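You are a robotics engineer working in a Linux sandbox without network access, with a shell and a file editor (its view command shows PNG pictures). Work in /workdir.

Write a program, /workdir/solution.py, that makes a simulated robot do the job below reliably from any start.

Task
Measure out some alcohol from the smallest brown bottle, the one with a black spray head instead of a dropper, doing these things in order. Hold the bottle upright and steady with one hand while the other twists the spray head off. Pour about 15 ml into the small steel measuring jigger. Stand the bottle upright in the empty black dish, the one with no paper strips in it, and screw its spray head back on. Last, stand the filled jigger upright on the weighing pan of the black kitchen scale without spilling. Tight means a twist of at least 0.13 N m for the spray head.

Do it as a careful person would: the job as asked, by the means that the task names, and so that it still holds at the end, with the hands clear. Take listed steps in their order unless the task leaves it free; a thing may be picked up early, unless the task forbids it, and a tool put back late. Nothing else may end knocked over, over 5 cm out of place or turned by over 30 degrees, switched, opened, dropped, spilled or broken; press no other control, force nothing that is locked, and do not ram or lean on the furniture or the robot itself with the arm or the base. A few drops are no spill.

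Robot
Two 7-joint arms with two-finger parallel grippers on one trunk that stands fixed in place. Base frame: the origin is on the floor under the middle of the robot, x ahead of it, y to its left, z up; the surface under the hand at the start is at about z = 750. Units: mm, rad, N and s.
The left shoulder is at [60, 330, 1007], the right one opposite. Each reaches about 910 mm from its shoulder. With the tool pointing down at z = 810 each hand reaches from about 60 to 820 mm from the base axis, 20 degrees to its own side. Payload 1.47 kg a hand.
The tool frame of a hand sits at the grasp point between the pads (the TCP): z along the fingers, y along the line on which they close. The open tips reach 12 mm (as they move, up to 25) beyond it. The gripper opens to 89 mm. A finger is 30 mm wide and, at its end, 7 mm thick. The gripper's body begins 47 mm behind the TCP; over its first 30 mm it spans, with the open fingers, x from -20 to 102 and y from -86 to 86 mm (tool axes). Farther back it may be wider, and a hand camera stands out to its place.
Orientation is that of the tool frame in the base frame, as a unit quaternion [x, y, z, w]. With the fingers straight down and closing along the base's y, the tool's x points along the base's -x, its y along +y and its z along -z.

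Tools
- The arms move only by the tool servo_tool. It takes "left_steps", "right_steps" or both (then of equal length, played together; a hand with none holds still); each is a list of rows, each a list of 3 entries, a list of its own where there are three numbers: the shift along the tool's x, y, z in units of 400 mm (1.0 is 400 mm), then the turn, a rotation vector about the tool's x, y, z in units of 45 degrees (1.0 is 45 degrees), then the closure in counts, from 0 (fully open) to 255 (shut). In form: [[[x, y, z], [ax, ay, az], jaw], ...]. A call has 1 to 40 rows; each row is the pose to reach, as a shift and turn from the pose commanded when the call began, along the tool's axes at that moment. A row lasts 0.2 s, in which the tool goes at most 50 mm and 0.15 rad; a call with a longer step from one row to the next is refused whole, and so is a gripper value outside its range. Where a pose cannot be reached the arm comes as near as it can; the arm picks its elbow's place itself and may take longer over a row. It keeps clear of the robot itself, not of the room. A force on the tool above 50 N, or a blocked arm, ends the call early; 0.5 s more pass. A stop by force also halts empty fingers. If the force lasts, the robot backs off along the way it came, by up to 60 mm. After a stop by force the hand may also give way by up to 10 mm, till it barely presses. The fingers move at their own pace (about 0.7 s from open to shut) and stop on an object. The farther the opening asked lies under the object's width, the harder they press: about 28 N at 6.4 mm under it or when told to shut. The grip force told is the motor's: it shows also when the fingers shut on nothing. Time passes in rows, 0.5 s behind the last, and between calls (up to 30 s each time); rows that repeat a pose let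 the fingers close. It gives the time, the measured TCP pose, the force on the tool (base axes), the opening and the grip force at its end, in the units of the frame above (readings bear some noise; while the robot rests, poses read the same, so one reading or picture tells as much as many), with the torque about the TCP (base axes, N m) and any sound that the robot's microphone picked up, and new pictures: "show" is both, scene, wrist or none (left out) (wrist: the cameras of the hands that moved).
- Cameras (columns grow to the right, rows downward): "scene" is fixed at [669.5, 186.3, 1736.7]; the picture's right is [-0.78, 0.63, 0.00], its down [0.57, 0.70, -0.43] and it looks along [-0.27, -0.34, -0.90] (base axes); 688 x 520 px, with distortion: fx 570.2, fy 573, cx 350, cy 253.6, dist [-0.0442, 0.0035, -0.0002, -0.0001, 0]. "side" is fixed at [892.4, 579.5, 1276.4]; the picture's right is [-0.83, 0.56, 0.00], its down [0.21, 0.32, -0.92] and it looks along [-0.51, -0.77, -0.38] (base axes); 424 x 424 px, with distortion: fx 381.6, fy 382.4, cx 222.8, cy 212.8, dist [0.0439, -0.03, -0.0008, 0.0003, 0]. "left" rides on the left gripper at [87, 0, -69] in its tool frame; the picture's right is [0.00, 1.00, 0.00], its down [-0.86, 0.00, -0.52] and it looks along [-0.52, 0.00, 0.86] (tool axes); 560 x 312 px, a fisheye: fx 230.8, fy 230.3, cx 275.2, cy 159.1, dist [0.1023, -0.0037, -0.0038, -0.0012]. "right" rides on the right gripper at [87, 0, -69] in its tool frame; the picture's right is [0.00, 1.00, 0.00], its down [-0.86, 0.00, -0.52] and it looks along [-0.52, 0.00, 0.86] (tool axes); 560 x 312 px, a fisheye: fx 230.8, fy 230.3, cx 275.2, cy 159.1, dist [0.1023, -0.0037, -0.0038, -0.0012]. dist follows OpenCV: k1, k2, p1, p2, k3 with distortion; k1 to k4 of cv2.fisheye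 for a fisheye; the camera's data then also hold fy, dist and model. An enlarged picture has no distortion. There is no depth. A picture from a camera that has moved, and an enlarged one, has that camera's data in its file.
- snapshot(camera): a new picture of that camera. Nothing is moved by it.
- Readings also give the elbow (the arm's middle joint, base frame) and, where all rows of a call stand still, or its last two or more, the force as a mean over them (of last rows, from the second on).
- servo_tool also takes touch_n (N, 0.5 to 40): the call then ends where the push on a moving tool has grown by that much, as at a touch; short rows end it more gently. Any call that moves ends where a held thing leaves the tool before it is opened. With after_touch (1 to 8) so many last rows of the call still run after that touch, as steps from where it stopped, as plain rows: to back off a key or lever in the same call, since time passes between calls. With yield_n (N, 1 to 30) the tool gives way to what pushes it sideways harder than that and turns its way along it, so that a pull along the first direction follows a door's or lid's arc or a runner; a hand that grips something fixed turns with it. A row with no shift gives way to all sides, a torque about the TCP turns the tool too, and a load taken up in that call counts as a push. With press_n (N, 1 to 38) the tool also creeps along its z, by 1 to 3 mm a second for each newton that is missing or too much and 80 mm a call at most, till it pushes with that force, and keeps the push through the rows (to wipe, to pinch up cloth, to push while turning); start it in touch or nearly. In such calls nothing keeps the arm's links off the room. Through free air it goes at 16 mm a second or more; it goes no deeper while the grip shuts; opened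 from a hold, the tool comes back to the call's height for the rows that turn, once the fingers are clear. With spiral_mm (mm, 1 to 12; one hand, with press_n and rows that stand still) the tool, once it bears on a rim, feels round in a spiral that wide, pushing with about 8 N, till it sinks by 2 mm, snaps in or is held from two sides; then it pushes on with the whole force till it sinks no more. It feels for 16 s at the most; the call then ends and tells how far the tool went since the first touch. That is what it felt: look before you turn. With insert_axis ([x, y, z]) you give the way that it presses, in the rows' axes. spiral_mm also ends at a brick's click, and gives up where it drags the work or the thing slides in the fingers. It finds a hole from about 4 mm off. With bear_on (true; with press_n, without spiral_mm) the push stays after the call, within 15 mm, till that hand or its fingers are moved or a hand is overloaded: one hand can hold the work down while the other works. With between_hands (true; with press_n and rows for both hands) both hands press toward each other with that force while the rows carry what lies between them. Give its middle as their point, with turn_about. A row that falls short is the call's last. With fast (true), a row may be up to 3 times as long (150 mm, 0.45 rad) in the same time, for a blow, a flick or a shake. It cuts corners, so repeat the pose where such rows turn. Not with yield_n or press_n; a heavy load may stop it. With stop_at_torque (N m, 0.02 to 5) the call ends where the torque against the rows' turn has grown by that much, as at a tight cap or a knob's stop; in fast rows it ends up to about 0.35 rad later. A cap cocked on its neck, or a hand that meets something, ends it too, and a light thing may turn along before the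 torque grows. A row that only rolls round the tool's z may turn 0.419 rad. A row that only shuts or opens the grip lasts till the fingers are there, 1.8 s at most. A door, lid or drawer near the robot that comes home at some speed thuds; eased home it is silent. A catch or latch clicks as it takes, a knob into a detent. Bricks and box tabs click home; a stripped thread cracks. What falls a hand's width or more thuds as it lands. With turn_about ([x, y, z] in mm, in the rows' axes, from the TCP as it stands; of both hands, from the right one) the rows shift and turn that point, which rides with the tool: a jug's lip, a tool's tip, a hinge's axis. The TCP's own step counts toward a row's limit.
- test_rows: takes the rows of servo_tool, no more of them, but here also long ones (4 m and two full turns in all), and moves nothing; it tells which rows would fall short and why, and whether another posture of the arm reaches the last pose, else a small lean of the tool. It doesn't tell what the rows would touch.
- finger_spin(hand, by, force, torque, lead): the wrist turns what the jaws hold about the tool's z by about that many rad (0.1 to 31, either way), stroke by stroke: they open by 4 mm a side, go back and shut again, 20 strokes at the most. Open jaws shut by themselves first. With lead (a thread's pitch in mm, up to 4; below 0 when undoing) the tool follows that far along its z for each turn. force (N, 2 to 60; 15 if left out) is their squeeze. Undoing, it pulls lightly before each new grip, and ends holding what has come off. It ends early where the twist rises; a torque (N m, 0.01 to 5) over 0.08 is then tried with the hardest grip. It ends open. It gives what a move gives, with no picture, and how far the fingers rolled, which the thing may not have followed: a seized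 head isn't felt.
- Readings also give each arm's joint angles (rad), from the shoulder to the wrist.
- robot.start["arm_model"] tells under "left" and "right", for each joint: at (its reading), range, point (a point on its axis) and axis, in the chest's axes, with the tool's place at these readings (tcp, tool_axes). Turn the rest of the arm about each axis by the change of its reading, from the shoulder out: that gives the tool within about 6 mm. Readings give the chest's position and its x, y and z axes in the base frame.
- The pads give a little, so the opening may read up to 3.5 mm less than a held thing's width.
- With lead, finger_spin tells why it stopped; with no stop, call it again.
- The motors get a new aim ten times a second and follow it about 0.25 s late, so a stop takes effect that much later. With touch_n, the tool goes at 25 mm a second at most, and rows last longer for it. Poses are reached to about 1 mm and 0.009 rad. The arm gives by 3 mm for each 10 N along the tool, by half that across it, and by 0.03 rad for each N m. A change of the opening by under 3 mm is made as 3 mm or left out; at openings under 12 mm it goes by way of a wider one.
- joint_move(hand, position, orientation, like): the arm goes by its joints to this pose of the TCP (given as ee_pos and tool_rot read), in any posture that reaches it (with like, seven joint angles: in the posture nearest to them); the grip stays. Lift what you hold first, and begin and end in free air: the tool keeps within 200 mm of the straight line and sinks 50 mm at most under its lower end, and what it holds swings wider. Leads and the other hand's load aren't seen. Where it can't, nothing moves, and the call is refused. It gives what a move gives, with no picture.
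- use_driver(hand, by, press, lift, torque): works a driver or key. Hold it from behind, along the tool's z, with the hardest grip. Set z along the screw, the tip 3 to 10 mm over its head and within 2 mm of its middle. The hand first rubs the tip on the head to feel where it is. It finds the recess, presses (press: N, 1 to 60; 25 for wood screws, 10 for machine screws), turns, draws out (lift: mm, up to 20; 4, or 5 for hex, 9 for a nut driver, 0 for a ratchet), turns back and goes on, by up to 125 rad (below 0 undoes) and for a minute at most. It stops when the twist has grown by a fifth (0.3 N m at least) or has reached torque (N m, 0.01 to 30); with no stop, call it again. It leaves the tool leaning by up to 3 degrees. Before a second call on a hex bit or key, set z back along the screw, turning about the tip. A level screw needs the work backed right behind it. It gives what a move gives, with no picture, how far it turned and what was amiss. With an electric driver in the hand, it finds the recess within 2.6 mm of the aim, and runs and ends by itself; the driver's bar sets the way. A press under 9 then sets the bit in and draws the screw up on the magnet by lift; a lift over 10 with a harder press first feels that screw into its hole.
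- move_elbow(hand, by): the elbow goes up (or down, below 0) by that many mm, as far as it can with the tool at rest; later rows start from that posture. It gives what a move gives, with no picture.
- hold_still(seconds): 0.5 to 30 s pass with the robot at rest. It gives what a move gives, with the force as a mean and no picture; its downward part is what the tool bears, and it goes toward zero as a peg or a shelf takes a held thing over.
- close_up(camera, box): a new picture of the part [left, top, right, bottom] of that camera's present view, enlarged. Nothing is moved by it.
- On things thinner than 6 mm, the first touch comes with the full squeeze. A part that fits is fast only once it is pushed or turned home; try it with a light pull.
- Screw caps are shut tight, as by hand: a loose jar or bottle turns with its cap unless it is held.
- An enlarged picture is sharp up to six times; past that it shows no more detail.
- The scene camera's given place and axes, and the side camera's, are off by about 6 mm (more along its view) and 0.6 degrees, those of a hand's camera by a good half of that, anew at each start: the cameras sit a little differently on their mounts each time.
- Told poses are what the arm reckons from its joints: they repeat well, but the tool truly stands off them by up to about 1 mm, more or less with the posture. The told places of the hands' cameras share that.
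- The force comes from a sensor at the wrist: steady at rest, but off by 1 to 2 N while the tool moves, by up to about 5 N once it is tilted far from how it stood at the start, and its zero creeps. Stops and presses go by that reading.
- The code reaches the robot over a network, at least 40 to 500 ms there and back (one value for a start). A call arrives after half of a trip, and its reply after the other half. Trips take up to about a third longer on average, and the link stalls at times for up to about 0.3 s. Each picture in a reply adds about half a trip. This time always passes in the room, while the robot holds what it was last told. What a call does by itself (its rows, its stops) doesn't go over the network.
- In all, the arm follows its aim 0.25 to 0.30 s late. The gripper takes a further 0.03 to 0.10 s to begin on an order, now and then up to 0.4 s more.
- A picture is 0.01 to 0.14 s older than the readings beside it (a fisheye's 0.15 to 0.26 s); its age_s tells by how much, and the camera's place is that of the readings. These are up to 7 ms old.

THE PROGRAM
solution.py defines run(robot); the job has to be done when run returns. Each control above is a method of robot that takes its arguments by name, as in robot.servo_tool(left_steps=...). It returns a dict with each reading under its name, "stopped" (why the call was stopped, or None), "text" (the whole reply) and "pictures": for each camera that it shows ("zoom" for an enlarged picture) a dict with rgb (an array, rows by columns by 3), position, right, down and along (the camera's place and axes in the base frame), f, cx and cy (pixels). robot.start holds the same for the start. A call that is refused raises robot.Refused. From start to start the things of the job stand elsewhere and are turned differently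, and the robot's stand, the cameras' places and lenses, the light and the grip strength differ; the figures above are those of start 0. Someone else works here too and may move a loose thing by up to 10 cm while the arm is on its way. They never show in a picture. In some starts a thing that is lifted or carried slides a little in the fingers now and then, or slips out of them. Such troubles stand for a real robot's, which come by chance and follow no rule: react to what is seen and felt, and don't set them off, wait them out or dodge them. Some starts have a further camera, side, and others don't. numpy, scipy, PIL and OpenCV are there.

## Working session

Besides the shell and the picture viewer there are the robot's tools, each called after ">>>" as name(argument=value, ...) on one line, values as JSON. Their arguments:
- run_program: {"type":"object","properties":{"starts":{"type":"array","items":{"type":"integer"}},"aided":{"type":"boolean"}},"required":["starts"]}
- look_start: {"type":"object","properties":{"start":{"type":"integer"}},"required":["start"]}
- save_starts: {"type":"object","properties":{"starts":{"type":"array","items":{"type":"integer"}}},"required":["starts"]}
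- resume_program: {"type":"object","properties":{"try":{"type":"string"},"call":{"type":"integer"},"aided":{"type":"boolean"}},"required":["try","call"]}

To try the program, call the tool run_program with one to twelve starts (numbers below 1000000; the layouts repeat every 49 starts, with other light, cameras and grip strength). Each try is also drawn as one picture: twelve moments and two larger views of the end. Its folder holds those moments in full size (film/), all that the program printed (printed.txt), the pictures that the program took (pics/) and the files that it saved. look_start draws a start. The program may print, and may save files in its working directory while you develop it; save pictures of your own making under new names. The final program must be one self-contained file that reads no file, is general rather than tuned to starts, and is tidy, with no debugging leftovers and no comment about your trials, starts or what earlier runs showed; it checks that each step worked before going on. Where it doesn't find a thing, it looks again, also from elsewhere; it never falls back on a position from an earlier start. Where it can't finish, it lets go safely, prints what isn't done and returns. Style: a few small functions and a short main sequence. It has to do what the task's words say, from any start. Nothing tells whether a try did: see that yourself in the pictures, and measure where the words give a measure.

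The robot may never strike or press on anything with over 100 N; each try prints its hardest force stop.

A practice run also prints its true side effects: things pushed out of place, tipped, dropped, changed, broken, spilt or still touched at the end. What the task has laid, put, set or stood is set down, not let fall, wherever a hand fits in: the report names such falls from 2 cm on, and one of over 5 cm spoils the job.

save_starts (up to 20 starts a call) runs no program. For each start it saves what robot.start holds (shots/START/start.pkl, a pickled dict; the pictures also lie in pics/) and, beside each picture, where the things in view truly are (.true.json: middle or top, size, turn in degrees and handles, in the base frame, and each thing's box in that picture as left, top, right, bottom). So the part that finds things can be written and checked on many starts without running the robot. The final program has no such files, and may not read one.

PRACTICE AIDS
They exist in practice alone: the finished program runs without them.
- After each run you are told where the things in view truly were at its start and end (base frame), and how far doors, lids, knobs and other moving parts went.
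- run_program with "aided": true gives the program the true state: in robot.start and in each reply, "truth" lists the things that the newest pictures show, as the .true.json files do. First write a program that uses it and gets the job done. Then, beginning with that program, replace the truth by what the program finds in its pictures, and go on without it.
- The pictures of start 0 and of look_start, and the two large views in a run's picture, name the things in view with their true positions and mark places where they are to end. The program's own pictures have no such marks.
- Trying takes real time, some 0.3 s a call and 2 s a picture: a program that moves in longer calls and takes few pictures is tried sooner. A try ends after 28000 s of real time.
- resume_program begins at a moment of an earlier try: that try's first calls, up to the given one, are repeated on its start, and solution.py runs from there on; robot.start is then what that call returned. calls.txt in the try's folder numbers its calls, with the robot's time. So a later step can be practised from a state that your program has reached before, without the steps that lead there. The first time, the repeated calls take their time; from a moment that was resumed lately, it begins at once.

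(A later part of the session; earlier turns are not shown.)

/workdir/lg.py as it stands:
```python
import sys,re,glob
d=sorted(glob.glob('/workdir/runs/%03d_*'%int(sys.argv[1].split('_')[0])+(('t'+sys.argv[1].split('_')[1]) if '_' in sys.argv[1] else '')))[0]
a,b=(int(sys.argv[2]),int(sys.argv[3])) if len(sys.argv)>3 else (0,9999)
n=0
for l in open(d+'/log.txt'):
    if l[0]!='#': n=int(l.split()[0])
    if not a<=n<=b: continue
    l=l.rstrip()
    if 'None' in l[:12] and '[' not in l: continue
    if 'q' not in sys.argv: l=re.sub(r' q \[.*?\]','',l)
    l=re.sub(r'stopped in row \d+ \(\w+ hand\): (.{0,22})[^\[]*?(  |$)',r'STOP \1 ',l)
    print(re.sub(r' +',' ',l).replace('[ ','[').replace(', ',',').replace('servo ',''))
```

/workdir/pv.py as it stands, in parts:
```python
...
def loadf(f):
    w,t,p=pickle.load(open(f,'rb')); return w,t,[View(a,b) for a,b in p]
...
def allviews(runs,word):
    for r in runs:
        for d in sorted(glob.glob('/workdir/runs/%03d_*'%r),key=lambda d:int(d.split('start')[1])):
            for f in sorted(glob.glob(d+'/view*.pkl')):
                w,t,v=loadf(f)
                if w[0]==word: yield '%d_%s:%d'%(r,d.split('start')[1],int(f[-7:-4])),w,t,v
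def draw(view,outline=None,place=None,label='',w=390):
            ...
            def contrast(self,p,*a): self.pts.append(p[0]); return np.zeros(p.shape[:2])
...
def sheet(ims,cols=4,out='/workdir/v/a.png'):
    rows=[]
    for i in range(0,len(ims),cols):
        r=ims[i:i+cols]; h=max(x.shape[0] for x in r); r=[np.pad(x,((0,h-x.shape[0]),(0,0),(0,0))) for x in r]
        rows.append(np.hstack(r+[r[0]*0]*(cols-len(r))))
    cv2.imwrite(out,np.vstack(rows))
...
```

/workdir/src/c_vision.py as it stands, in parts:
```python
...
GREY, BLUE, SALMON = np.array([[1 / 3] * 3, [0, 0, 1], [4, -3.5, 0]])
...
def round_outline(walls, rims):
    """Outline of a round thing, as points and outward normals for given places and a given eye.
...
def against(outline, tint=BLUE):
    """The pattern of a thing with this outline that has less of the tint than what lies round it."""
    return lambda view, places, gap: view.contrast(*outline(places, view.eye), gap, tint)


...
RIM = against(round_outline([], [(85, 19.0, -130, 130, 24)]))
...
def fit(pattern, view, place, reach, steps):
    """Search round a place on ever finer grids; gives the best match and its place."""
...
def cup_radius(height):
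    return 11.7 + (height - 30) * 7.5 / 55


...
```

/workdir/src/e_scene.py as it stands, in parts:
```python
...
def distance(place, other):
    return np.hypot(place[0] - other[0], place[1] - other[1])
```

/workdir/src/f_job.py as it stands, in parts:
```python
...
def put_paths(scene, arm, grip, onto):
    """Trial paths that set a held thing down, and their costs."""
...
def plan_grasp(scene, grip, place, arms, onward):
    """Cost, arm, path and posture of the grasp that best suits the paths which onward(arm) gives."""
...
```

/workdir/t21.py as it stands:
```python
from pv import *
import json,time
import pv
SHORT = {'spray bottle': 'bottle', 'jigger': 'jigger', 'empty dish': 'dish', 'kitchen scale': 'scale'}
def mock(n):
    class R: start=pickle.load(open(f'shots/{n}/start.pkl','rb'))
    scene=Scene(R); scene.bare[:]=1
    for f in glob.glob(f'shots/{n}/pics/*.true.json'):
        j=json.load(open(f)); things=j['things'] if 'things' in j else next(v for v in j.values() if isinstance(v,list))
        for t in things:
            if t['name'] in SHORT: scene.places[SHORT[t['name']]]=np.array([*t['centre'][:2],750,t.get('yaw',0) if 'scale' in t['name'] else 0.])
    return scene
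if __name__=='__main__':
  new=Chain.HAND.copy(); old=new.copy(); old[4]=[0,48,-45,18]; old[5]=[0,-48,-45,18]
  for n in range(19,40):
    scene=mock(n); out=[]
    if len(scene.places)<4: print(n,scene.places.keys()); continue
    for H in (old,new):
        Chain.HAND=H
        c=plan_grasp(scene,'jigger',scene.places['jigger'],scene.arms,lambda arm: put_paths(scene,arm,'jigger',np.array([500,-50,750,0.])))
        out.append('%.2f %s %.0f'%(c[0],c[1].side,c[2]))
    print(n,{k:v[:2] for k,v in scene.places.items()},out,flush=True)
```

View /workdir/v/d.png

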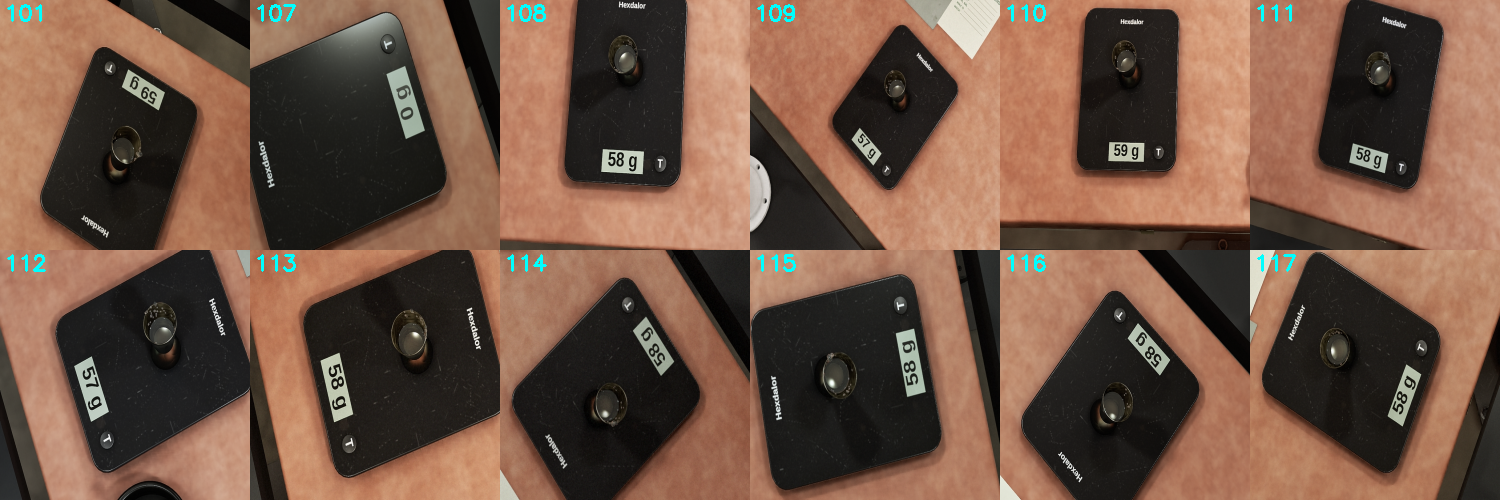

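```bash
cd /workdir && cat pv.py; python lg.py 64_113 | tail -22 | cut -c1-200; ls runs/064_start113/*.pkl | tail -3
```

```text
"""saved views: load(run,n); python pv.py 30_0 v1 v2 ... -> v/a.png"""
import glob,pickle,sys,os
exec(''.join(open(f).read() for f in sorted(glob.glob('/workdir/src/[a-f]_*.py'))))
def note(*a,**k): pass
np.set_printoptions(precision=2,suppress=True,linewidth=200)
def rundir(r): return glob.glob('/workdir/runs/%03d_start%s'%(int(r.split('_')[0]),r.split('_')[1]))[0]
def loadf(f):
    w,t,p=pickle.load(open(f,'rb')); return w,t,[View(a,b) for a,b in p]
def load(r,n): return loadf(rundir(r)+'/view%03d.pkl'%n)
def allviews(runs,word):
    for r in runs:
        for d in sorted(glob.glob('/workdir/runs/%03d_*'%r),key=lambda d:int(d.split('start')[1])):
            for f in sorted(glob.glob(d+'/view*.pkl')):
                w,t,v=loadf(f)
                if w[0]==word: yield '%d_%s:%d'%(r,d.split('start')[1],int(f[-7:-4])),w,t,v
def draw(view,outline=None,place=None,label='',w=390):
    im=np.ascontiguousarray(view.picture['rgb'][:,:,::-1]); s=w/im.shape[1]; im=cv2.resize(im,None,fx=s,fy=s,interpolation=cv2.INTER_AREA)
    if outline is not None:
        class Tap:
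            eye=view.eye; pts=[]
            def contrast(self,p,*a): self.pts.append(p[0]); return np.zeros(p.shape[:2])
        outline(Tap(),place[None],1)
        for r,c in zip(*view.project(np.vstack(Tap.pts))): cv2.circle(im,(int((c+.5)*s),int((r+.5)*s)),1,(0,255,0),-1)
    cv2.putText(im,label,(4,14),0,0.45,(255,255,0),1); return im
def sheet(ims,cols=4,out='/workdir/v/a.png'):
    rows=[]
    for i in range(0,len(ims),cols):
        r=ims[i:i+cols]; h=max(x.shape[0] for x in r); r=[np.pad(x,((0,h-x.shape[0]),(0,0),(0,0))) for x in r]
        rows.append(np.hstack(r+[r[0]*0]*(cols-len(r))))
    cv2.imwrite(out,np.vstack(rows))
if __name__=='__main__':
    ims=[]
    for a in sys.argv[1:]:
        if '_' in a: r=a; continue
        w,t,vs=load(r,int(a))
        for v in vs:
            o=(SHAPE[w[1]].fine,w[3]) if w[0]=='fine' else (NECK,w[3]) if w[0]=='neck' else (None,None)
            ims.append(draw(v,*o,f'{r}:{a} '+' '.join(x if isinstance(x,str) else f'{x:.2f}' for x in w[:3] if not isinstance(x,(np.ndarray,tuple)))))
    sheet(ims)
# fine jigger 0.73 [530.9 -61.2 750. 0. ] | true [530,-60,750,0,37] v51
257 472.7 r [509.2 -137.9 863.2 74. 29.7] F [0.1 0.4 0.6] Tz 0.08 w 88.8
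# fine jigger 0.66 [530.6 -60.2 750. 0. ] | true [530,-60,750,0,37] v52
259 474.4 r [509.3 -137.8 863.5 74.1 29.7] F [0. 0.4 0.7] Tz 0.06 w 60.0
260 476.4 r [530. -64.2 788.2 73.7 30.1] F [-0.4 0.3 0.1] Tz 0.01 w 60.0
261 477.8 r [529.8 -64.1 788.3 73.7 30.1] F [-0.2 0.4 0. ] Tz 0.02 w 30.3 jigger[531,-60,750,0,37]
262 482.2 r [529.2 -64. 928.6 73.7 30.1] F [0. 0.4 -0.6] Tz 0.06 w 30.3 jigger[531,-60,890,0,37]
# bring jigger 0.35 [506.9 -25.2 946.5 127.2 30. ] 73.65 | true [531,-60,890,0,37]
264 485.8 r [506.8 -25.5 945.6 127. 30.2] F [0. -0.2 0.3] Tz 0.03 w 30.3 jigger[504,-22,907,0,91]
# fine scale 0.50 [370.8 129.6 750. 0. ] | true [370,130,750,0,-90] v53
266 488.4 r [388.6 125.6 947.7 127.2 30.1] F [0. 0.2 -0.1] Tz 0.06 w 30.3 jigger[386,129,909,0,91]
267 490.6 r [388.2 126.2 851.6 127.3 30. ] F [0.2 0.1 0.3] Tz 0.07 w 30.3 jigger[385,130,813,0,91]
268 496.2 r [388.7 126.8 806.3 127.2 30. ] F [0.1 0.3 1.2] Tz 0.06 w 30.3 STOP the force on the tool jigger[386,130,768,0,91]
269 497.4 r [388.7 126.8 806.3 127.2 30. ] F [0.2 0.3 0.7] Tz 0.08 w 60.3
270 499.4 r [435.2 64. 881.7 127.2 30. ] F [0. 0. 0.6] Tz 0.04 w 60.3
271 500.9 r [435.4 63.9 881.6 127.2 30. ] F [0.2 0.1 0.8] Tz 0.06 w 88.8
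# fine jigger 0.65 [386.5 130. 768. 0. ] | true [386,130,768,0,91] v54
273 502.8 r [419.4 84.8 1026.2 127.2 30. ] F [0.3 0. 0.7] Tz 0.07 w 88.8
# level 0.23 [385.8 125.8 768. ] 48.00 0.21 v55
# final 8.37
# FAILED the jigger holds about 8 ml
275 506.3 r joint [440.4 -519.2 1100.2 40. 65. ] F [-0.4 0.3 0.2] Tz 0.01 w 88.8
runs/064_start113/view053.pkl
runs/064_start113/view054.pkl
runs/064_start113/view055.pkl
```

```bash
cd /workdir && cat > t37.py <<'EOF'
from pv import *
ims=[]
for d in sorted(glob.glob('runs/06[234]_*')):
    fs=sorted(glob.glob(d+'/view*.pkl'))
    if not fs: continue
    w,t,v=loadf(fs[-1])
    if w[0]=='level':
        print(d[5:], '%.2f'%w[1], w[2], t['jigger'], w[3], '%.2f'%w[4])
        if w[1]<0.4 or d.endswith(('108','109','110')): ims.append(draw(v[0],RIM,w[2],d[5:]+' %.2f'%w[1]))
sheet(ims[:12])
EOF
python t37.py
```

```text
062_start54 0.39 [387.2  78.5 766.4] [386, 80, 768, 0, 44] 57.0 0.77
062_start72 0.45 [438.5 178.5 768.2] [437, 178, 768, 0, -68] 58.5 0.71
062_start73 0.49 [431.8  126.51 766.8 ] [432, 127, 768, 0, -85] 58.0 0.79
062_start74 0.56 [386.1  76.  767.5] [386, 76, 768, 0, -110] 58.0 0.73
062_start75 0.63 [390.6 128.9 769.9] [389, 128, 768, 0, 121] 57.0 0.71
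062_start76 0.68 [383.7 180.9 767.8] [384, 180, 768, 0, -179] 58.5 0.74
062_start77 0.56 [383.  176.1 766.2] [383, 176, 768, 0, -68] 57.5 0.76
062_start78 0.69 [388.8 182.4 768.5] [387, 181, 768, 0, -48] 58.5 0.75
062_start79 0.69 [431.9 122.9 766.8] [432, 125, 768, 0, -86] 58.5 0.75
062_start80 0.70 [382.7 179.4 769.2] [382, 179, 768, 0, -135] 57.5 0.77
062_start81 0.70 [380.3 129.3 768.5] [381, 130, 768, 0, -89] 57.5 0.80
062_start83 0.40 [382.1 227.3 766.4] [384, 229, 768, 0, -135] 57.5 0.68
063_start100 0.61 [388.7 126.4 768.1] [387, 127, 768, 0, -124] 58.5 0.65
063_start102 0.36 [392.6 175.1 769.1] [392, 175, 768, 0, 27] 57.5 0.76
063_start103 0.37 [382.7  77.4 767.1] [383, 77, 768, 0, 48] 55.5 0.66
063_start104 0.68 [436.8 127.7 767.8] [435, 127, 768, 0, 127] 58.5 0.72
063_start105 0.60 [386.5 182.6 765.7] [386, 182, 768, 0, 75] 59.0 0.71
063_start106 0.38 [386.6 131.8 765.7] [387, 130, 768, 0, 154] 59.0 0.71
063_start70 0.72 [383.99 230.87 767.5 ] [384, 230, 768, 0, -8] 57.5 0.72
063_start84 0.58 [384.7  78.1 765.7] [384, 79, 768, 0, 162] 57.5 0.73
063_start86 0.68 [385.6 228.4 768.2] [385, 228, 768, 0, -96] 58.5 0.65
063_start98 0.29 [384.3  82.4 766.5] [385, 81, 768, 0, -167] 59.0 0.71
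063_start99 0.64 [436.  133.2 767.5] [435, 131, 768, 0, -115] 59.5 0.70
064_start101 0.70 [436.8 181.3 768.5] [436, 180, 768, 0, -2] 59.5 0.77
064_start108 0.72 [385.  126.5 768.3] [386, 128, 768, 0, -112] 58.0 0.73
064_start109 0.66 [382.7 178.  768.3] [382, 179, 768, 0, -132] 55.5 0.81
064_start110 0.68 [388.7 179.7 766.4] [387, 179, 768, 0, -124] 59.5 0.74
064_start111 0.60 [384.2  130.89 767.1 ] [383, 129, 768, 0, -94] 58.5 0.71
064_start112 0.64 [385.7 177.3 766.8] [385, 177, 768, 0, 126] 56.5 0.72
064_start113 0.23 [385.8 125.8 768. ] [386, 130, 768, 0, 91] 48.0 0.21
064_start114 0.60 [386.5 182.1 769.9] [387, 183, 768, 0, -42] 57.5 0.73
064_start115 0.69 [388.3 222.3 768.5] [388, 223, 768, 0, 90] 57.5 0.77
064_start116 0.72 [386.8 179.4 768.5] [386, 180, 768, 0, -116] 58.5 0.72
064_start117 0.58 [387.5 229.  767.1] [386, 229, 768, 0, 20] 57.5 0.73
```

View /workdir/v/a.png

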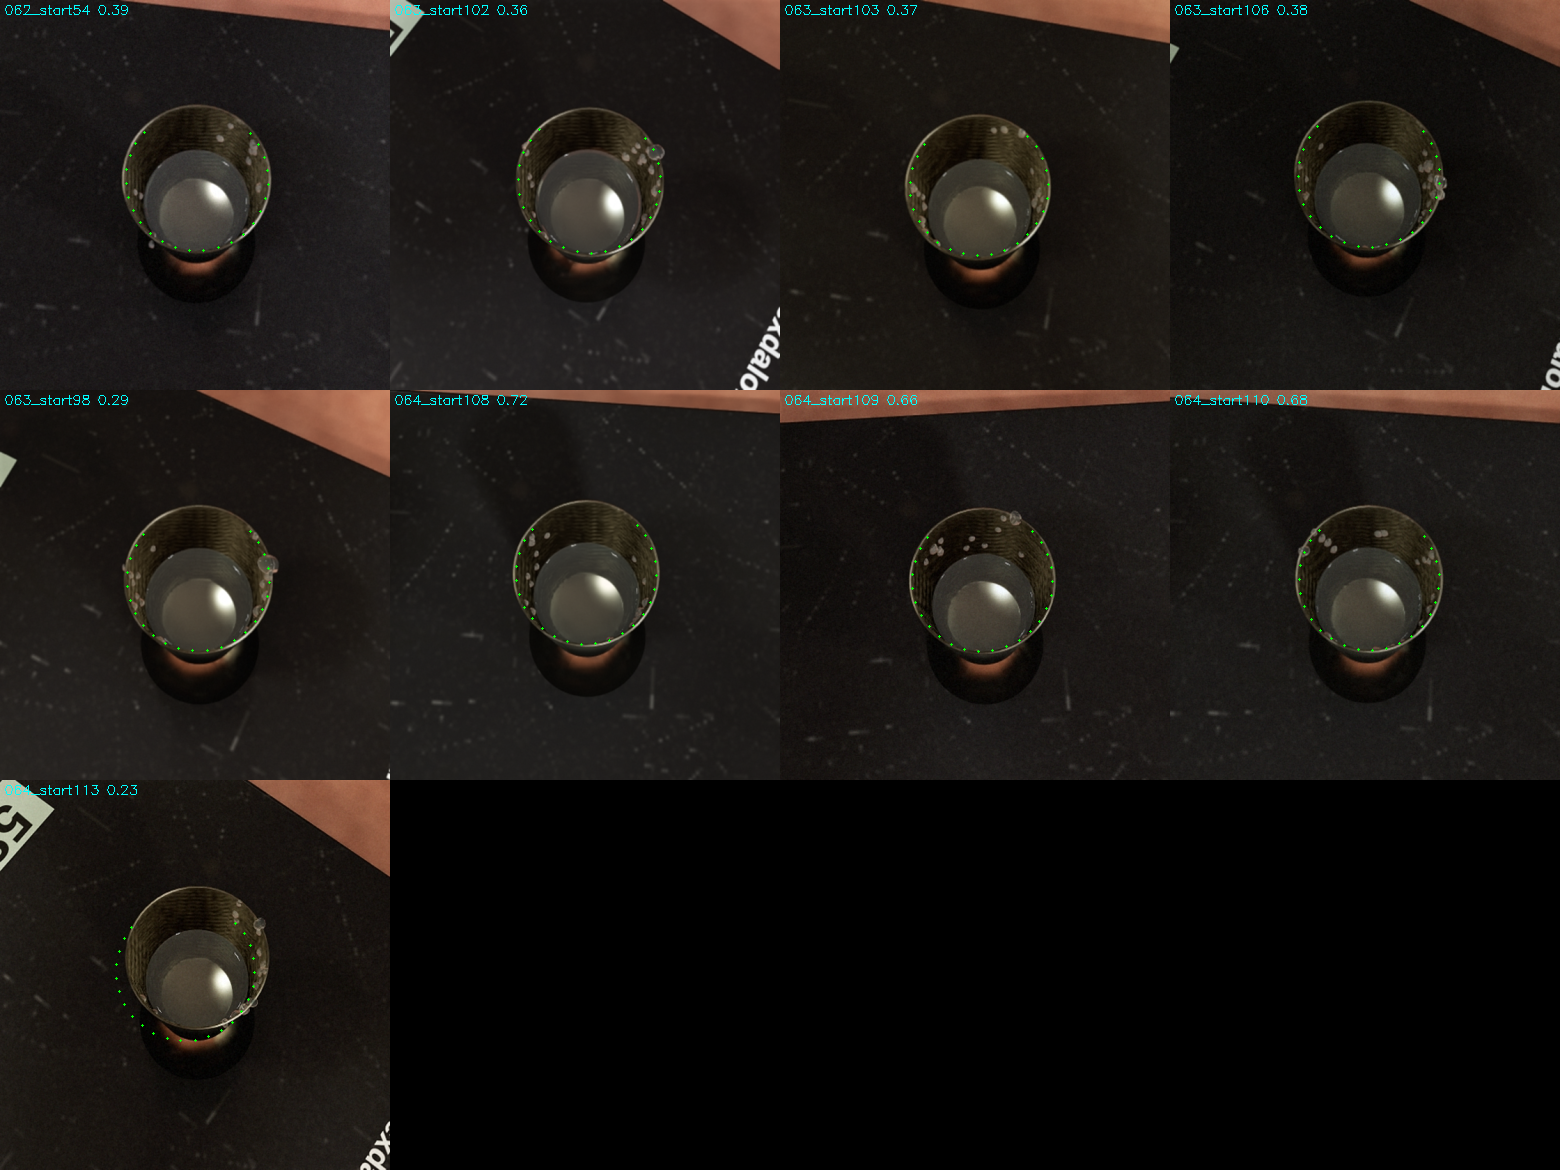

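```bash
cd /workdir && cat > t38.py <<'EOF'
from pv import *
import time
def level(view, place):
    levels = np.arange(30, 75, 0.5)
    edges = [round_outline([], [(z, cup_radius(z), 125, 235, 23)])(place[None], view.eye) for z in levels]
    marks = -view.contrast(*np.concatenate(edges, 1), 0.5, GREY).mean(1)
    return levels[marks.argmax()], marks.max()
R2=against(round_outline([], [(85, 18.8, -130, 130, 24)]))
R3=against(round_outline([], [(85, 18.8, -180, 165, 24)]))
for d in sorted(glob.glob('runs/06[234]_*')):
    fs=sorted(glob.glob(d+'/view*.pkl'))
    if not fs: continue
    w,t,v=loadf(fs[-1]); w0,_,_=loadf(fs[-2])
    if w[0]=='level':
        out=''
        for pat,steps in ((RIM,[0.7,0.3]),(RIM,[0.45,0.2]),(R2,[0.7,0.3]),(R3,[0.7,0.3])):
            t0=time.time(); s,p=fit(pat,v[0],w0[3][:3],[5,5,5],steps); l,m=level(v[0],p)
            out+=' | %.2f %.1f %.2f'%(s,l,m)
        print(d[5:], out)
EOF
python t38.py
```

```text
062_start54  | 0.39 57.0 0.77 | 0.41 56.5 0.77 | 0.39 56.5 0.77 | 0.49 56.5 0.77
062_start72  | 0.45 58.5 0.71 | 0.45 58.5 0.71 | 0.44 58.5 0.71 | 0.47 59.0 0.71
062_start73  | 0.49 58.0 0.79 | 0.49 58.0 0.79 | 0.48 58.0 0.78 | 0.50 58.0 0.79
062_start74  | 0.56 58.0 0.73 | 0.57 58.0 0.74 | 0.57 57.5 0.73 | 0.54 57.5 0.74
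062_start75  | 0.63 57.0 0.71 | 0.63 56.5 0.70 | 0.57 57.0 0.71 | 0.64 57.0 0.71
062_start76  | 0.68 58.5 0.74 | 0.68 58.5 0.74 | 0.68 58.5 0.74 | 0.67 58.5 0.74
062_start77  | 0.56 57.5 0.76 | 0.60 57.0 0.76 | 0.59 57.0 0.76 | 0.58 57.5 0.76
062_start78  | 0.69 58.5 0.75 | 0.69 58.0 0.75 | 0.67 58.0 0.75 | 0.67 58.0 0.75
062_start79  | 0.69 58.5 0.75 | 0.68 58.5 0.74 | 0.68 58.0 0.75 | 0.68 58.0 0.75
062_start80  | 0.70 57.5 0.77 | 0.70 57.5 0.76 | 0.68 57.5 0.76 | 0.70 57.5 0.76
062_start81  | 0.70 57.5 0.80 | 0.70 58.0 0.80 | 0.70 57.5 0.80 | 0.69 57.5 0.80
062_start83  | 0.40 57.5 0.68 | 0.44 57.0 0.68 | 0.42 56.5 0.68 | 0.48 56.5 0.69
063_start100  | 0.61 58.5 0.65 | 0.63 58.0 0.66 | 0.63 58.0 0.65 | 0.64 58.0 0.65
063_start102  | 0.36 57.5 0.76 | 0.38 57.5 0.76 | 0.35 57.5 0.75 | 0.43 57.5 0.75
063_start103  | 0.37 55.5 0.66 | 0.39 55.5 0.71 | 0.39 55.5 0.69 | 0.43 56.0 0.73
063_start104  | 0.68 58.5 0.72 | 0.69 58.0 0.72 | 0.69 58.0 0.72 | 0.69 57.5 0.72
063_start105  | 0.60 59.0 0.71 | 0.66 58.0 0.71 | 0.65 58.0 0.72 | 0.70 58.0 0.71
063_start106  | 0.38 59.0 0.71 | 0.42 58.5 0.72 | 0.43 58.0 0.71 | 0.43 58.0 0.71
063_start70  | 0.72 57.5 0.72 | 0.73 57.5 0.73 | 0.72 57.0 0.72 | 0.75 57.5 0.72
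063_start84  | 0.58 57.5 0.73 | 0.61 57.0 0.72 | 0.62 57.0 0.73 | 0.63 56.5 0.73
063_start86  | 0.68 58.5 0.65 | 0.68 58.5 0.66 | 0.68 58.0 0.67 | 0.71 58.0 0.67
063_start98  | 0.29 59.0 0.71 | 0.29 59.0 0.71 | 0.28 59.0 0.70 | 0.40 58.5 0.70
063_start99  | 0.64 59.5 0.70 | 0.65 59.5 0.69 | 0.63 59.0 0.70 | 0.65 59.0 0.70
064_start101  | 0.70 59.5 0.77 | 0.71 59.5 0.77 | 0.70 59.0 0.76 | 0.62 59.0 0.75
064_start108  | 0.72 58.0 0.73 | 0.72 58.5 0.73 | 0.68 58.5 0.73 | 0.72 58.0 0.73
064_start109  | 0.66 55.5 0.81 | 0.66 55.5 0.81 | 0.66 55.5 0.81 | 0.66 55.5 0.81
064_start110  | 0.68 59.5 0.74 | 0.72 58.5 0.74 | 0.68 59.0 0.75 | 0.65 58.5 0.74
064_start111  | 0.60 58.5 0.71 | 0.62 58.5 0.72 | 0.60 58.5 0.71 | 0.58 58.0 0.72
064_start112  | 0.64 56.5 0.72 | 0.65 56.5 0.70 | 0.63 56.0 0.73 | 0.57 56.0 0.72
064_start113  | 0.23 48.0 0.21 | 0.27 57.5 0.75 | 0.23 47.0 0.23 | 0.45 57.5 0.74
064_start114  | 0.60 57.5 0.73 | 0.61 57.5 0.73 | 0.54 58.0 0.72 | 0.58 58.0 0.73
064_start115  | 0.69 57.5 0.77 | 0.69 57.5 0.78 | 0.69 57.5 0.77 | 0.70 57.5 0.77
064_start116  | 0.72 58.5 0.72 | 0.72 58.0 0.71 | 0.71 58.0 0.72 | 0.72 58.0 0.72
064_start117  | 0.58 57.5 0.73 | 0.59 57.0 0.73 | 0.58 57.5 0.72 | 0.63 57.0 0.73
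```

```bash
cd /workdir && cat > t39.py <<'EOF'
from pv import *
def level(view, place):
    levels = np.arange(30, 75, 0.5)
    edges = [round_outline([], [(z, cup_radius(z), 125, 235, 23)])(place[None], view.eye) for z in levels]
    marks = -view.contrast(*np.concatenate(edges, 1), 0.5, GREY).mean(1)
    return levels[marks.argmax()], marks.max()
R3=against(round_outline([], [(85, 19.0, -165, 165, 24)]))
D=[];S=[]
for n,w,t,v in allviews([63,64],'level'):
    if w[3]<50: continue
    p0=np.array([*t['jigger'][:3]],float)
    s,p=fit(R3,v[0],p0,[5,5,5],[0.7,0.3]); l,m=level(v[0],p)
    D.append(l-w[3]); S.append((w[1],s,t['jigger'][2]))
    if abs(l-w[3])>1: print(n,w[1],s,w[3],l,w[4],m)
D=np.array(D);S=np.array(S)
for sel in (S[:,2]<760,S[:,2]>760): print(sel.sum(),D[sel].mean(),D[sel].std(),S[sel,:2].min(0),S[sel,:2].mean(0))
# as a detector
F=[]
for n,w,t,v in allviews([63,64],'fine'):
    if w[1]=='jigger' and w[2]>0.3:
        s,p=fit(R3,v[0],w[3],[8,8,0,0],[0.7,0.3]); F.append((w[2],s,distance(p,w[3]),w[3][2]))
F=np.array(F)
for sel in (F[:,3]<760,F[:,3]>760): print(sel.sum(),F[sel].min(0),F[sel].mean(0),F[sel].max(0))
EOF
timeout 550 python t39.py
```

```text
95 0.13157894736842105 0.24290485808872267 [0.67 0.57] [0.82 0.72]
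21 -0.21428571428571427 0.42458463095540494 [0.29 0.33] [0.6  0.59]
199 [  0.56   0.48   0.   750.  ] [  0.8    0.79   0.19 750.  ] [  0.97   0.98   1.57 750.  ]
22 [  0.61   0.6    0.   768.  ] [  0.74   0.75   0.05 768.  ] [  0.83   0.82   0.3  768.  ]
```

```bash
cd /workdir && grep -l "class Fake\|class R" t*.py | head; cat t33.py | head -50; python lg.py 64_115 26 75 | cut -c1-170 | grep -v "^[0-9]* [0-9.]* [lr] \["; nproc
```

```text
t19.py
t21.py
t5.py
from t25 import *
np.set_printoptions(precision=2)
s=mock(54); s.places['jigger']=np.array([541,-89.6,750,0.]); s.places['bottle']=np.array([520,-221,750,0.])
def detail(arm,keys,angles,obst):
    worst=np.ones(7); where=[None]*7; q=angles[None]
    for p in [keys[0],*trace(keys,50,10)]:
        q=arm.chain.solve(p[None],q,2); m=arm.chain.margins(p[None],q,obst)[0]
        for i in range(7):
            if m[i]<worst[i]: worst[i]=m[i]; where[i]=(p.round(0),q[0].round(1))
    for i,n in enumerate('reach range fold wrist-z elbow-z fingers body'.split()):
        if worst[i]<0.7: print('   ',n,'%.2f'%worst[i],*where[i])
if __name__=='__main__':
  for arm in s.arms:
    for name,f in (('put',lambda:put_paths(s,arm,'bottle','dish')),('pour',lambda:(lambda k,c:(k[:8],c))(*pour_paths(s,arm))),('both',lambda:pour_paths(s,arm))):
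        keys,extra=f(); c,b,q=arm.plan(keys,s.obstacles('bottle'),extra)
        print(arm.side,name,'%.2f'%c,[int(k[b,3]) for k in keys])
        if np.isfinite(c): detail(arm,[k[b] for k in keys],q,s.obstacles('bottle'))
30 55.9 r joint [446.8 -131.7 980.8 12.9 73.1] F [-0.2 -0.3 -0.2] Tz 0.01 w 88.8
32 57.9 r joint [422.1 -20. 980.1 27.7 65.7] F [-0.3 -0.1 0. ] Tz -0.01 w 88.8
# rough fallen jigger (0.82 [580.3 -62.3 168. ]) | true [574,-63,742,90,81] v13
# rough jigger (0.39 [664.3 -94.3 0. ]) | true [574,-63,742,90,81] v14
# fine fallen jigger 0.78 [566.5 -61.1 750. -9. ] | true [574,-63,742,90,81] v15
# plan raise jigger [566.5 -61.1 750. -9. ] ((inf left 348.51) (inf right 348.51)) | true [574,-63,742,90,81]
# plan fallen jigger [566.5 -61.1 750. -9. ] ((0.22 left -5.13) (0.08 right -11.41)) | true [574,-63,742,90,81]
35 75.2 r joint [529.2 -53.5 1015.2 -11.1 49.9] F [-0.5 0. -0.3] Tz 0.01 w 88.8
# fine fallen jigger 0.77 [565.3 -59.9 750. -9. ] | true [574,-63,742,90,81] v16
# fine fallen jigger 0.76 [565.3 -59.9 750. -9. ] | true [574,-63,742,90,81] v17
47 95.7 r joint [482.5 -145.2 980.1 10.8 65.3] F [-0.3 0. 0.1] Tz -0.01 w 88.8
49 97.0 r joint [488.5 -20.9 980.3 23.1 65.6] F [-0.2 -0.1 0. ] Tz 0.0 w 88.8
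# rough fallen jigger (0.67 [728. -149.7 84. ]) (0.53 [734. -227.7 -108. ]) | true [590,-62,750,0,88] v18
# rough jigger (0.72 [590. -59.7 0. ]) (0.49 [702. -35.7 0. ]) | true [590,-62,750,0,88] v19
# fine jigger 0.74 [590. -61.5 750. 0. ] | true [590,-62,750,0,88] v20
# plan jigger [590. -61.5 750. 0. ] ((0.36 left -66.34) (0.18 right 8.75)) | true [590,-62,750,0,88]
52 111.5 r joint [534.2 -70.4 1008.6 8.6 30.4] F [-0.6 0.1 -0.2] Tz -0.02 w 88.8
# fine jigger 0.62 [587.9 -60.8 750. 0. ] | true [590,-62,750,0,88] v21
# fine jigger 0.90 [587.9 -61.5 750. 0. ] | true [590,-62,750,0,88] v22
# bring jigger 0.06 [495.7 -49.4 928.5 -8.3 30. ] 8.69 | true [590,-62,890,0,87]
# fine jigger 0.91 [501. -49. 750. 0.] | true [503,-50,750,0,70] v23
# plan bottle [370. -50. 750. 0.] ((2.88 right -10.53) (2.14 left -108.41)) | true [725,-44,750,0,-50]
# plan bottle [390. 20. 750. 0.] ((2.89 right -5.94) (2.20 left 12.30)) | true [725,-44,750,0,-50]
# plan bottle [610. -120. 750. 0.] ((1.50 left -89.67)) | true [725,-44,750,0,-50]
# plan bottle [560. 70. 750. 0.] ((2.85 right -2.68) (1.86 left -65.09)) | true [725,-44,750,0,-50]
# plan bottle [620. 10. 750. 0.] ((1.95 right 84.78) (1.56 left -54.60)) | true [725,-44,750,0,-50]
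# plan bottle [630. -60. 750. 0.] ((1.51 left -72.00)) | true [725,-44,750,0,-50]
# plan bottle [722.8 -41.2 750. 0. ] ((0.48 left -65.57) (0.83 right 49.98)) | true [725,-44,750,0,-50]
71 154.1 r joint [439.5 -520.4 1099.9 40.1 64.9] F [0.1 0.4 -0.1] Tz -0.01 w 88.8
72 157.3 l joint [696.3 18.5 997.8 -65.7 14.9] F [0. 0.2 -0.4] Tz -0.03 w 88.8
# fine bottle 0.65 [724.8 -41.6 750. 0. ] | true [725,-44,750,0,-50] v24
2
```

```bash
cd /workdir && cat t25.py | head -30; cat > t40.py <<'EOF'
from t25 import *
import time
s=mock(9); s.places.pop('jigger',None)
print(s.places)
for kind in ('jigger','bottle','head'):
  for x in (400,460,520):
    for y in (-60,):
        out=''
        for yaw in (-90,-45,0,30,60,90,135,180):
            t0=time.time()
            c=plan_grasp(s,'raise '+kind,np.array([x,y,750.,yaw]),s.arms,lambda arm: put_paths(s,arm,kind,np.array([520,-60,750,0.])))
            out+=' %d:%.2f%s'%(yaw,c[0],c[1].side[0])
        print(kind,x,y,out,'%.1fs'%(time.time()-t0),flush=True)
EOF
timeout 560 python t40.py
```

```text
from t21 import *
import re
def cases(runs):
  for r in runs:
    for d in sorted(glob.glob('/workdir/runs/%03d_*'%r),key=lambda d:int(d.split('start')[1])):
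        last={}; 
        for l in open(d+'/log.txt'):
            m=re.match(r'\d+ [\d.]+ ([lr]) (\w+) \[(.*?)\] F.* w ([\d.]+) q \[(.*?)\]',l)
            if m: last[m[1]]=(np.array(m[3].split(),float),np.array(m[5].split(),float),float(m[4])); who=m[1]
            if l.startswith('# neck'):
                yield d.split('/')[-1],who,last,np.array(re.search(r'\[(.*?)\]',l)[1].split(),float); break
def put(arm,pose,q):
    q=arm.chain.solve(pose[None],q[None],10)[0]
    arm.readings.update({arm.side+'_joint angles':q,arm.side+'_ee_pos':pose[:3],arm.side+'_tool_rot':Rotation.from_matrix(frame(pose)).as_quat()})
if __name__=='__main__':
  for name,who,last,place in cases([42,44,45,46]):
    s=mock(int(name.split('start')[1])%49); H,T=s.arms if who=='l' else s.arms[::-1]
    put(H,*last[who][:2]); put(T,*last[T.side[0]][:2])
    h=H.pose()[3]; out=[]
    for dh in (0,-20,20):
        keys=np.repeat(np.array(twist_path(place,h+dh))[:,None],2,1)
        starts=np.array([T.pose(h+dh+w) for w in (-180,180)])
        c,b,_=T.plan([starts,*keys],free=False); out.append('%.2f'%c)
        if dh==0:
            keys=np.repeat(np.array(twist_path(place,h))[:,None],300,1)
            c2,b,q=T.plan([np.tile(starts,(150,1)),*keys]); out.append('(free %.2f %s)'%(c2,q if c>1 else ''))
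    hm=H.chain.margins(H.pose()[None],H.read('joint angles')[None],s.obstacles('bottle'))[0]
    print(name,who,place[:2],'h %.0f rel %.0f'%(h,(h-T.bearing(place)+180)%360-180),*out,'holder',hm[3:].round(1).clip(-9,1),flush=True)
{'bottle': array([ 725., -144.,  750.,    0.]), 'dish': array([ 321., -231.,  750.,    0.]), 'scale': array([370., 130., 750., -90.])}
jigger 400 -60  -90:0.15l -45:0.25r 0:0.39l 30:0.27r 60:0.42r 90:0.41r 135:0.39r 180:0.10l 2.4s
jigger 460 -60  -90:0.22r -45:0.20r 0:0.18r 30:0.18r 60:0.16r 90:0.41r 135:0.38r 180:0.10l 1.6s
jigger 520 -60  -90:0.25r -45:0.19r 0:infl 30:0.22l 60:0.20l 90:0.15r 135:0.39r 180:0.10l 1.4s
bottle 400 -60  -90:0.20l -45:0.24l 0:0.44r 30:0.31r 60:0.18r 90:0.20r 135:0.19r 180:0.20l 2.2s
bottle 460 -60  -90:0.20l -45:0.22r 0:0.23l 30:0.16r 60:0.18r 90:0.19r 135:0.20r 180:0.15r 2.2s
bottle 520 -60  -90:0.25l -45:0.20r 0:0.18r 30:0.18r 60:0.17r 90:0.18r 135:0.20r 180:0.21r 2.4s
head 400 -60  -90:0.19l -45:0.23l 0:0.44l 30:0.34l 60:0.18r 90:0.19r 135:0.17r 180:0.14l 2.5s
head 460 -60  -90:0.19l -45:0.20l 0:0.22l 30:0.20r 60:0.18r 90:0.20r 135:0.19r 180:0.15l 2.2s
head 520 -60  -90:0.20l -45:0.23l 0:0.24l 30:0.17r 60:0.19r 90:0.20r 135:0.20r 180:0.17l 2.2s
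```

```bash
cd /workdir && cat exp.sh; cat body.py; cat body_rec.py | head -60; sed -n 1,25p t21.py
```

```text
cd /workdir; cat src/[a-y]_*.py src/y_exp.txt body.py src/z_dev.py > solution.py


RNG, DONE = np.random.default_rng(), set()
plain_take, plain_bring, plain_run = take, bring, run


def nudge(scene, kind):
    while True:
        shift = RNG.uniform(50, 100) * pointing(RNG.uniform(0, 360), 0)
        if 240 < scene.places[kind][0] + shift[0] < 780:
            break
    scene.places[kind] = scene.places[kind] + [*shift, 0]
    note('NUDGE', kind, shift)


def take(scene, grip, arms, onward):
    if grip in ('bottle', 'jigger') and grip not in DONE:
        nudge(scene, grip)
        DONE.add(grip)
    arm = plain_take(scene, grip, arms, onward)
    if arm:
        DONE.clear()
    return arm


def bring(scene, arm, kind, target, paths):
    if isinstance(target, str):
        nudge(scene, target)
    return plain_bring(scene, arm, kind, target, paths)
def run(robot):
    t = robot.start['t']
    if t < 100:
        scene = resumed(robot, '031_start4' if t > 59 else '031_start6'); arm = scene.arms[0]
        scene.search(arm, 'jigger', arm.pose())
        lay_out(scene)
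    else:
        scene = resumed(robot, '031_start2'); holder, twister = scene.arms
        lost_at = (holder.pose() + twister.pose()) / 2
        pour(scene, holder)
        set_down(scene, holder, 'bottle', 'dish')
        holder = close_bottle(scene, holder, lost_at)
        note('in dish', let_go(scene, holder, 'bottle', 'bottle'))
        carry(scene, 'jigger', 'scale')
from pv import *
import json,time
import pv
SHORT = {'spray bottle': 'bottle', 'jigger': 'jigger', 'empty dish': 'dish', 'kitchen scale': 'scale'}
def mock(n):
    class R: start=pickle.load(open(f'shots/{n}/start.pkl','rb'))
    scene=Scene(R); scene.bare[:]=1
    for f in glob.glob(f'shots/{n}/pics/*.true.json'):
        j=json.load(open(f)); things=j['things'] if 'things' in j else next(v for v in j.values() if isinstance(v,list))
        for t in things:
            if t['name'] in SHORT: scene.places[SHORT[t['name']]]=np.array([*t['centre'][:2],750,t.get('yaw',0) if 'scale' in t['name'] else 0.])
    return scene
if __name__=='__main__':
  new=Chain.HAND.copy(); old=new.copy(); old[4]=[0,48,-45,18]; old[5]=[0,-48,-45,18]
  for n in range(19,40):
    scene=mock(n); out=[]
    if len(scene.places)<4: print(n,scene.places.keys()); continue
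    for H in (old,new):
        Chain.HAND=H
        c=plan_grasp(scene,'jigger',scene.places['jigger'],scene.arms,lambda arm: put_paths(scene,arm,'jigger',np.array([500,-50,750,0.])))
        out.append('%.2f %s %.0f'%(c[0],c[1].side,c[2]))
    print(n,{k:v[:2] for k,v in scene.places.items()},out,flush=True)
```

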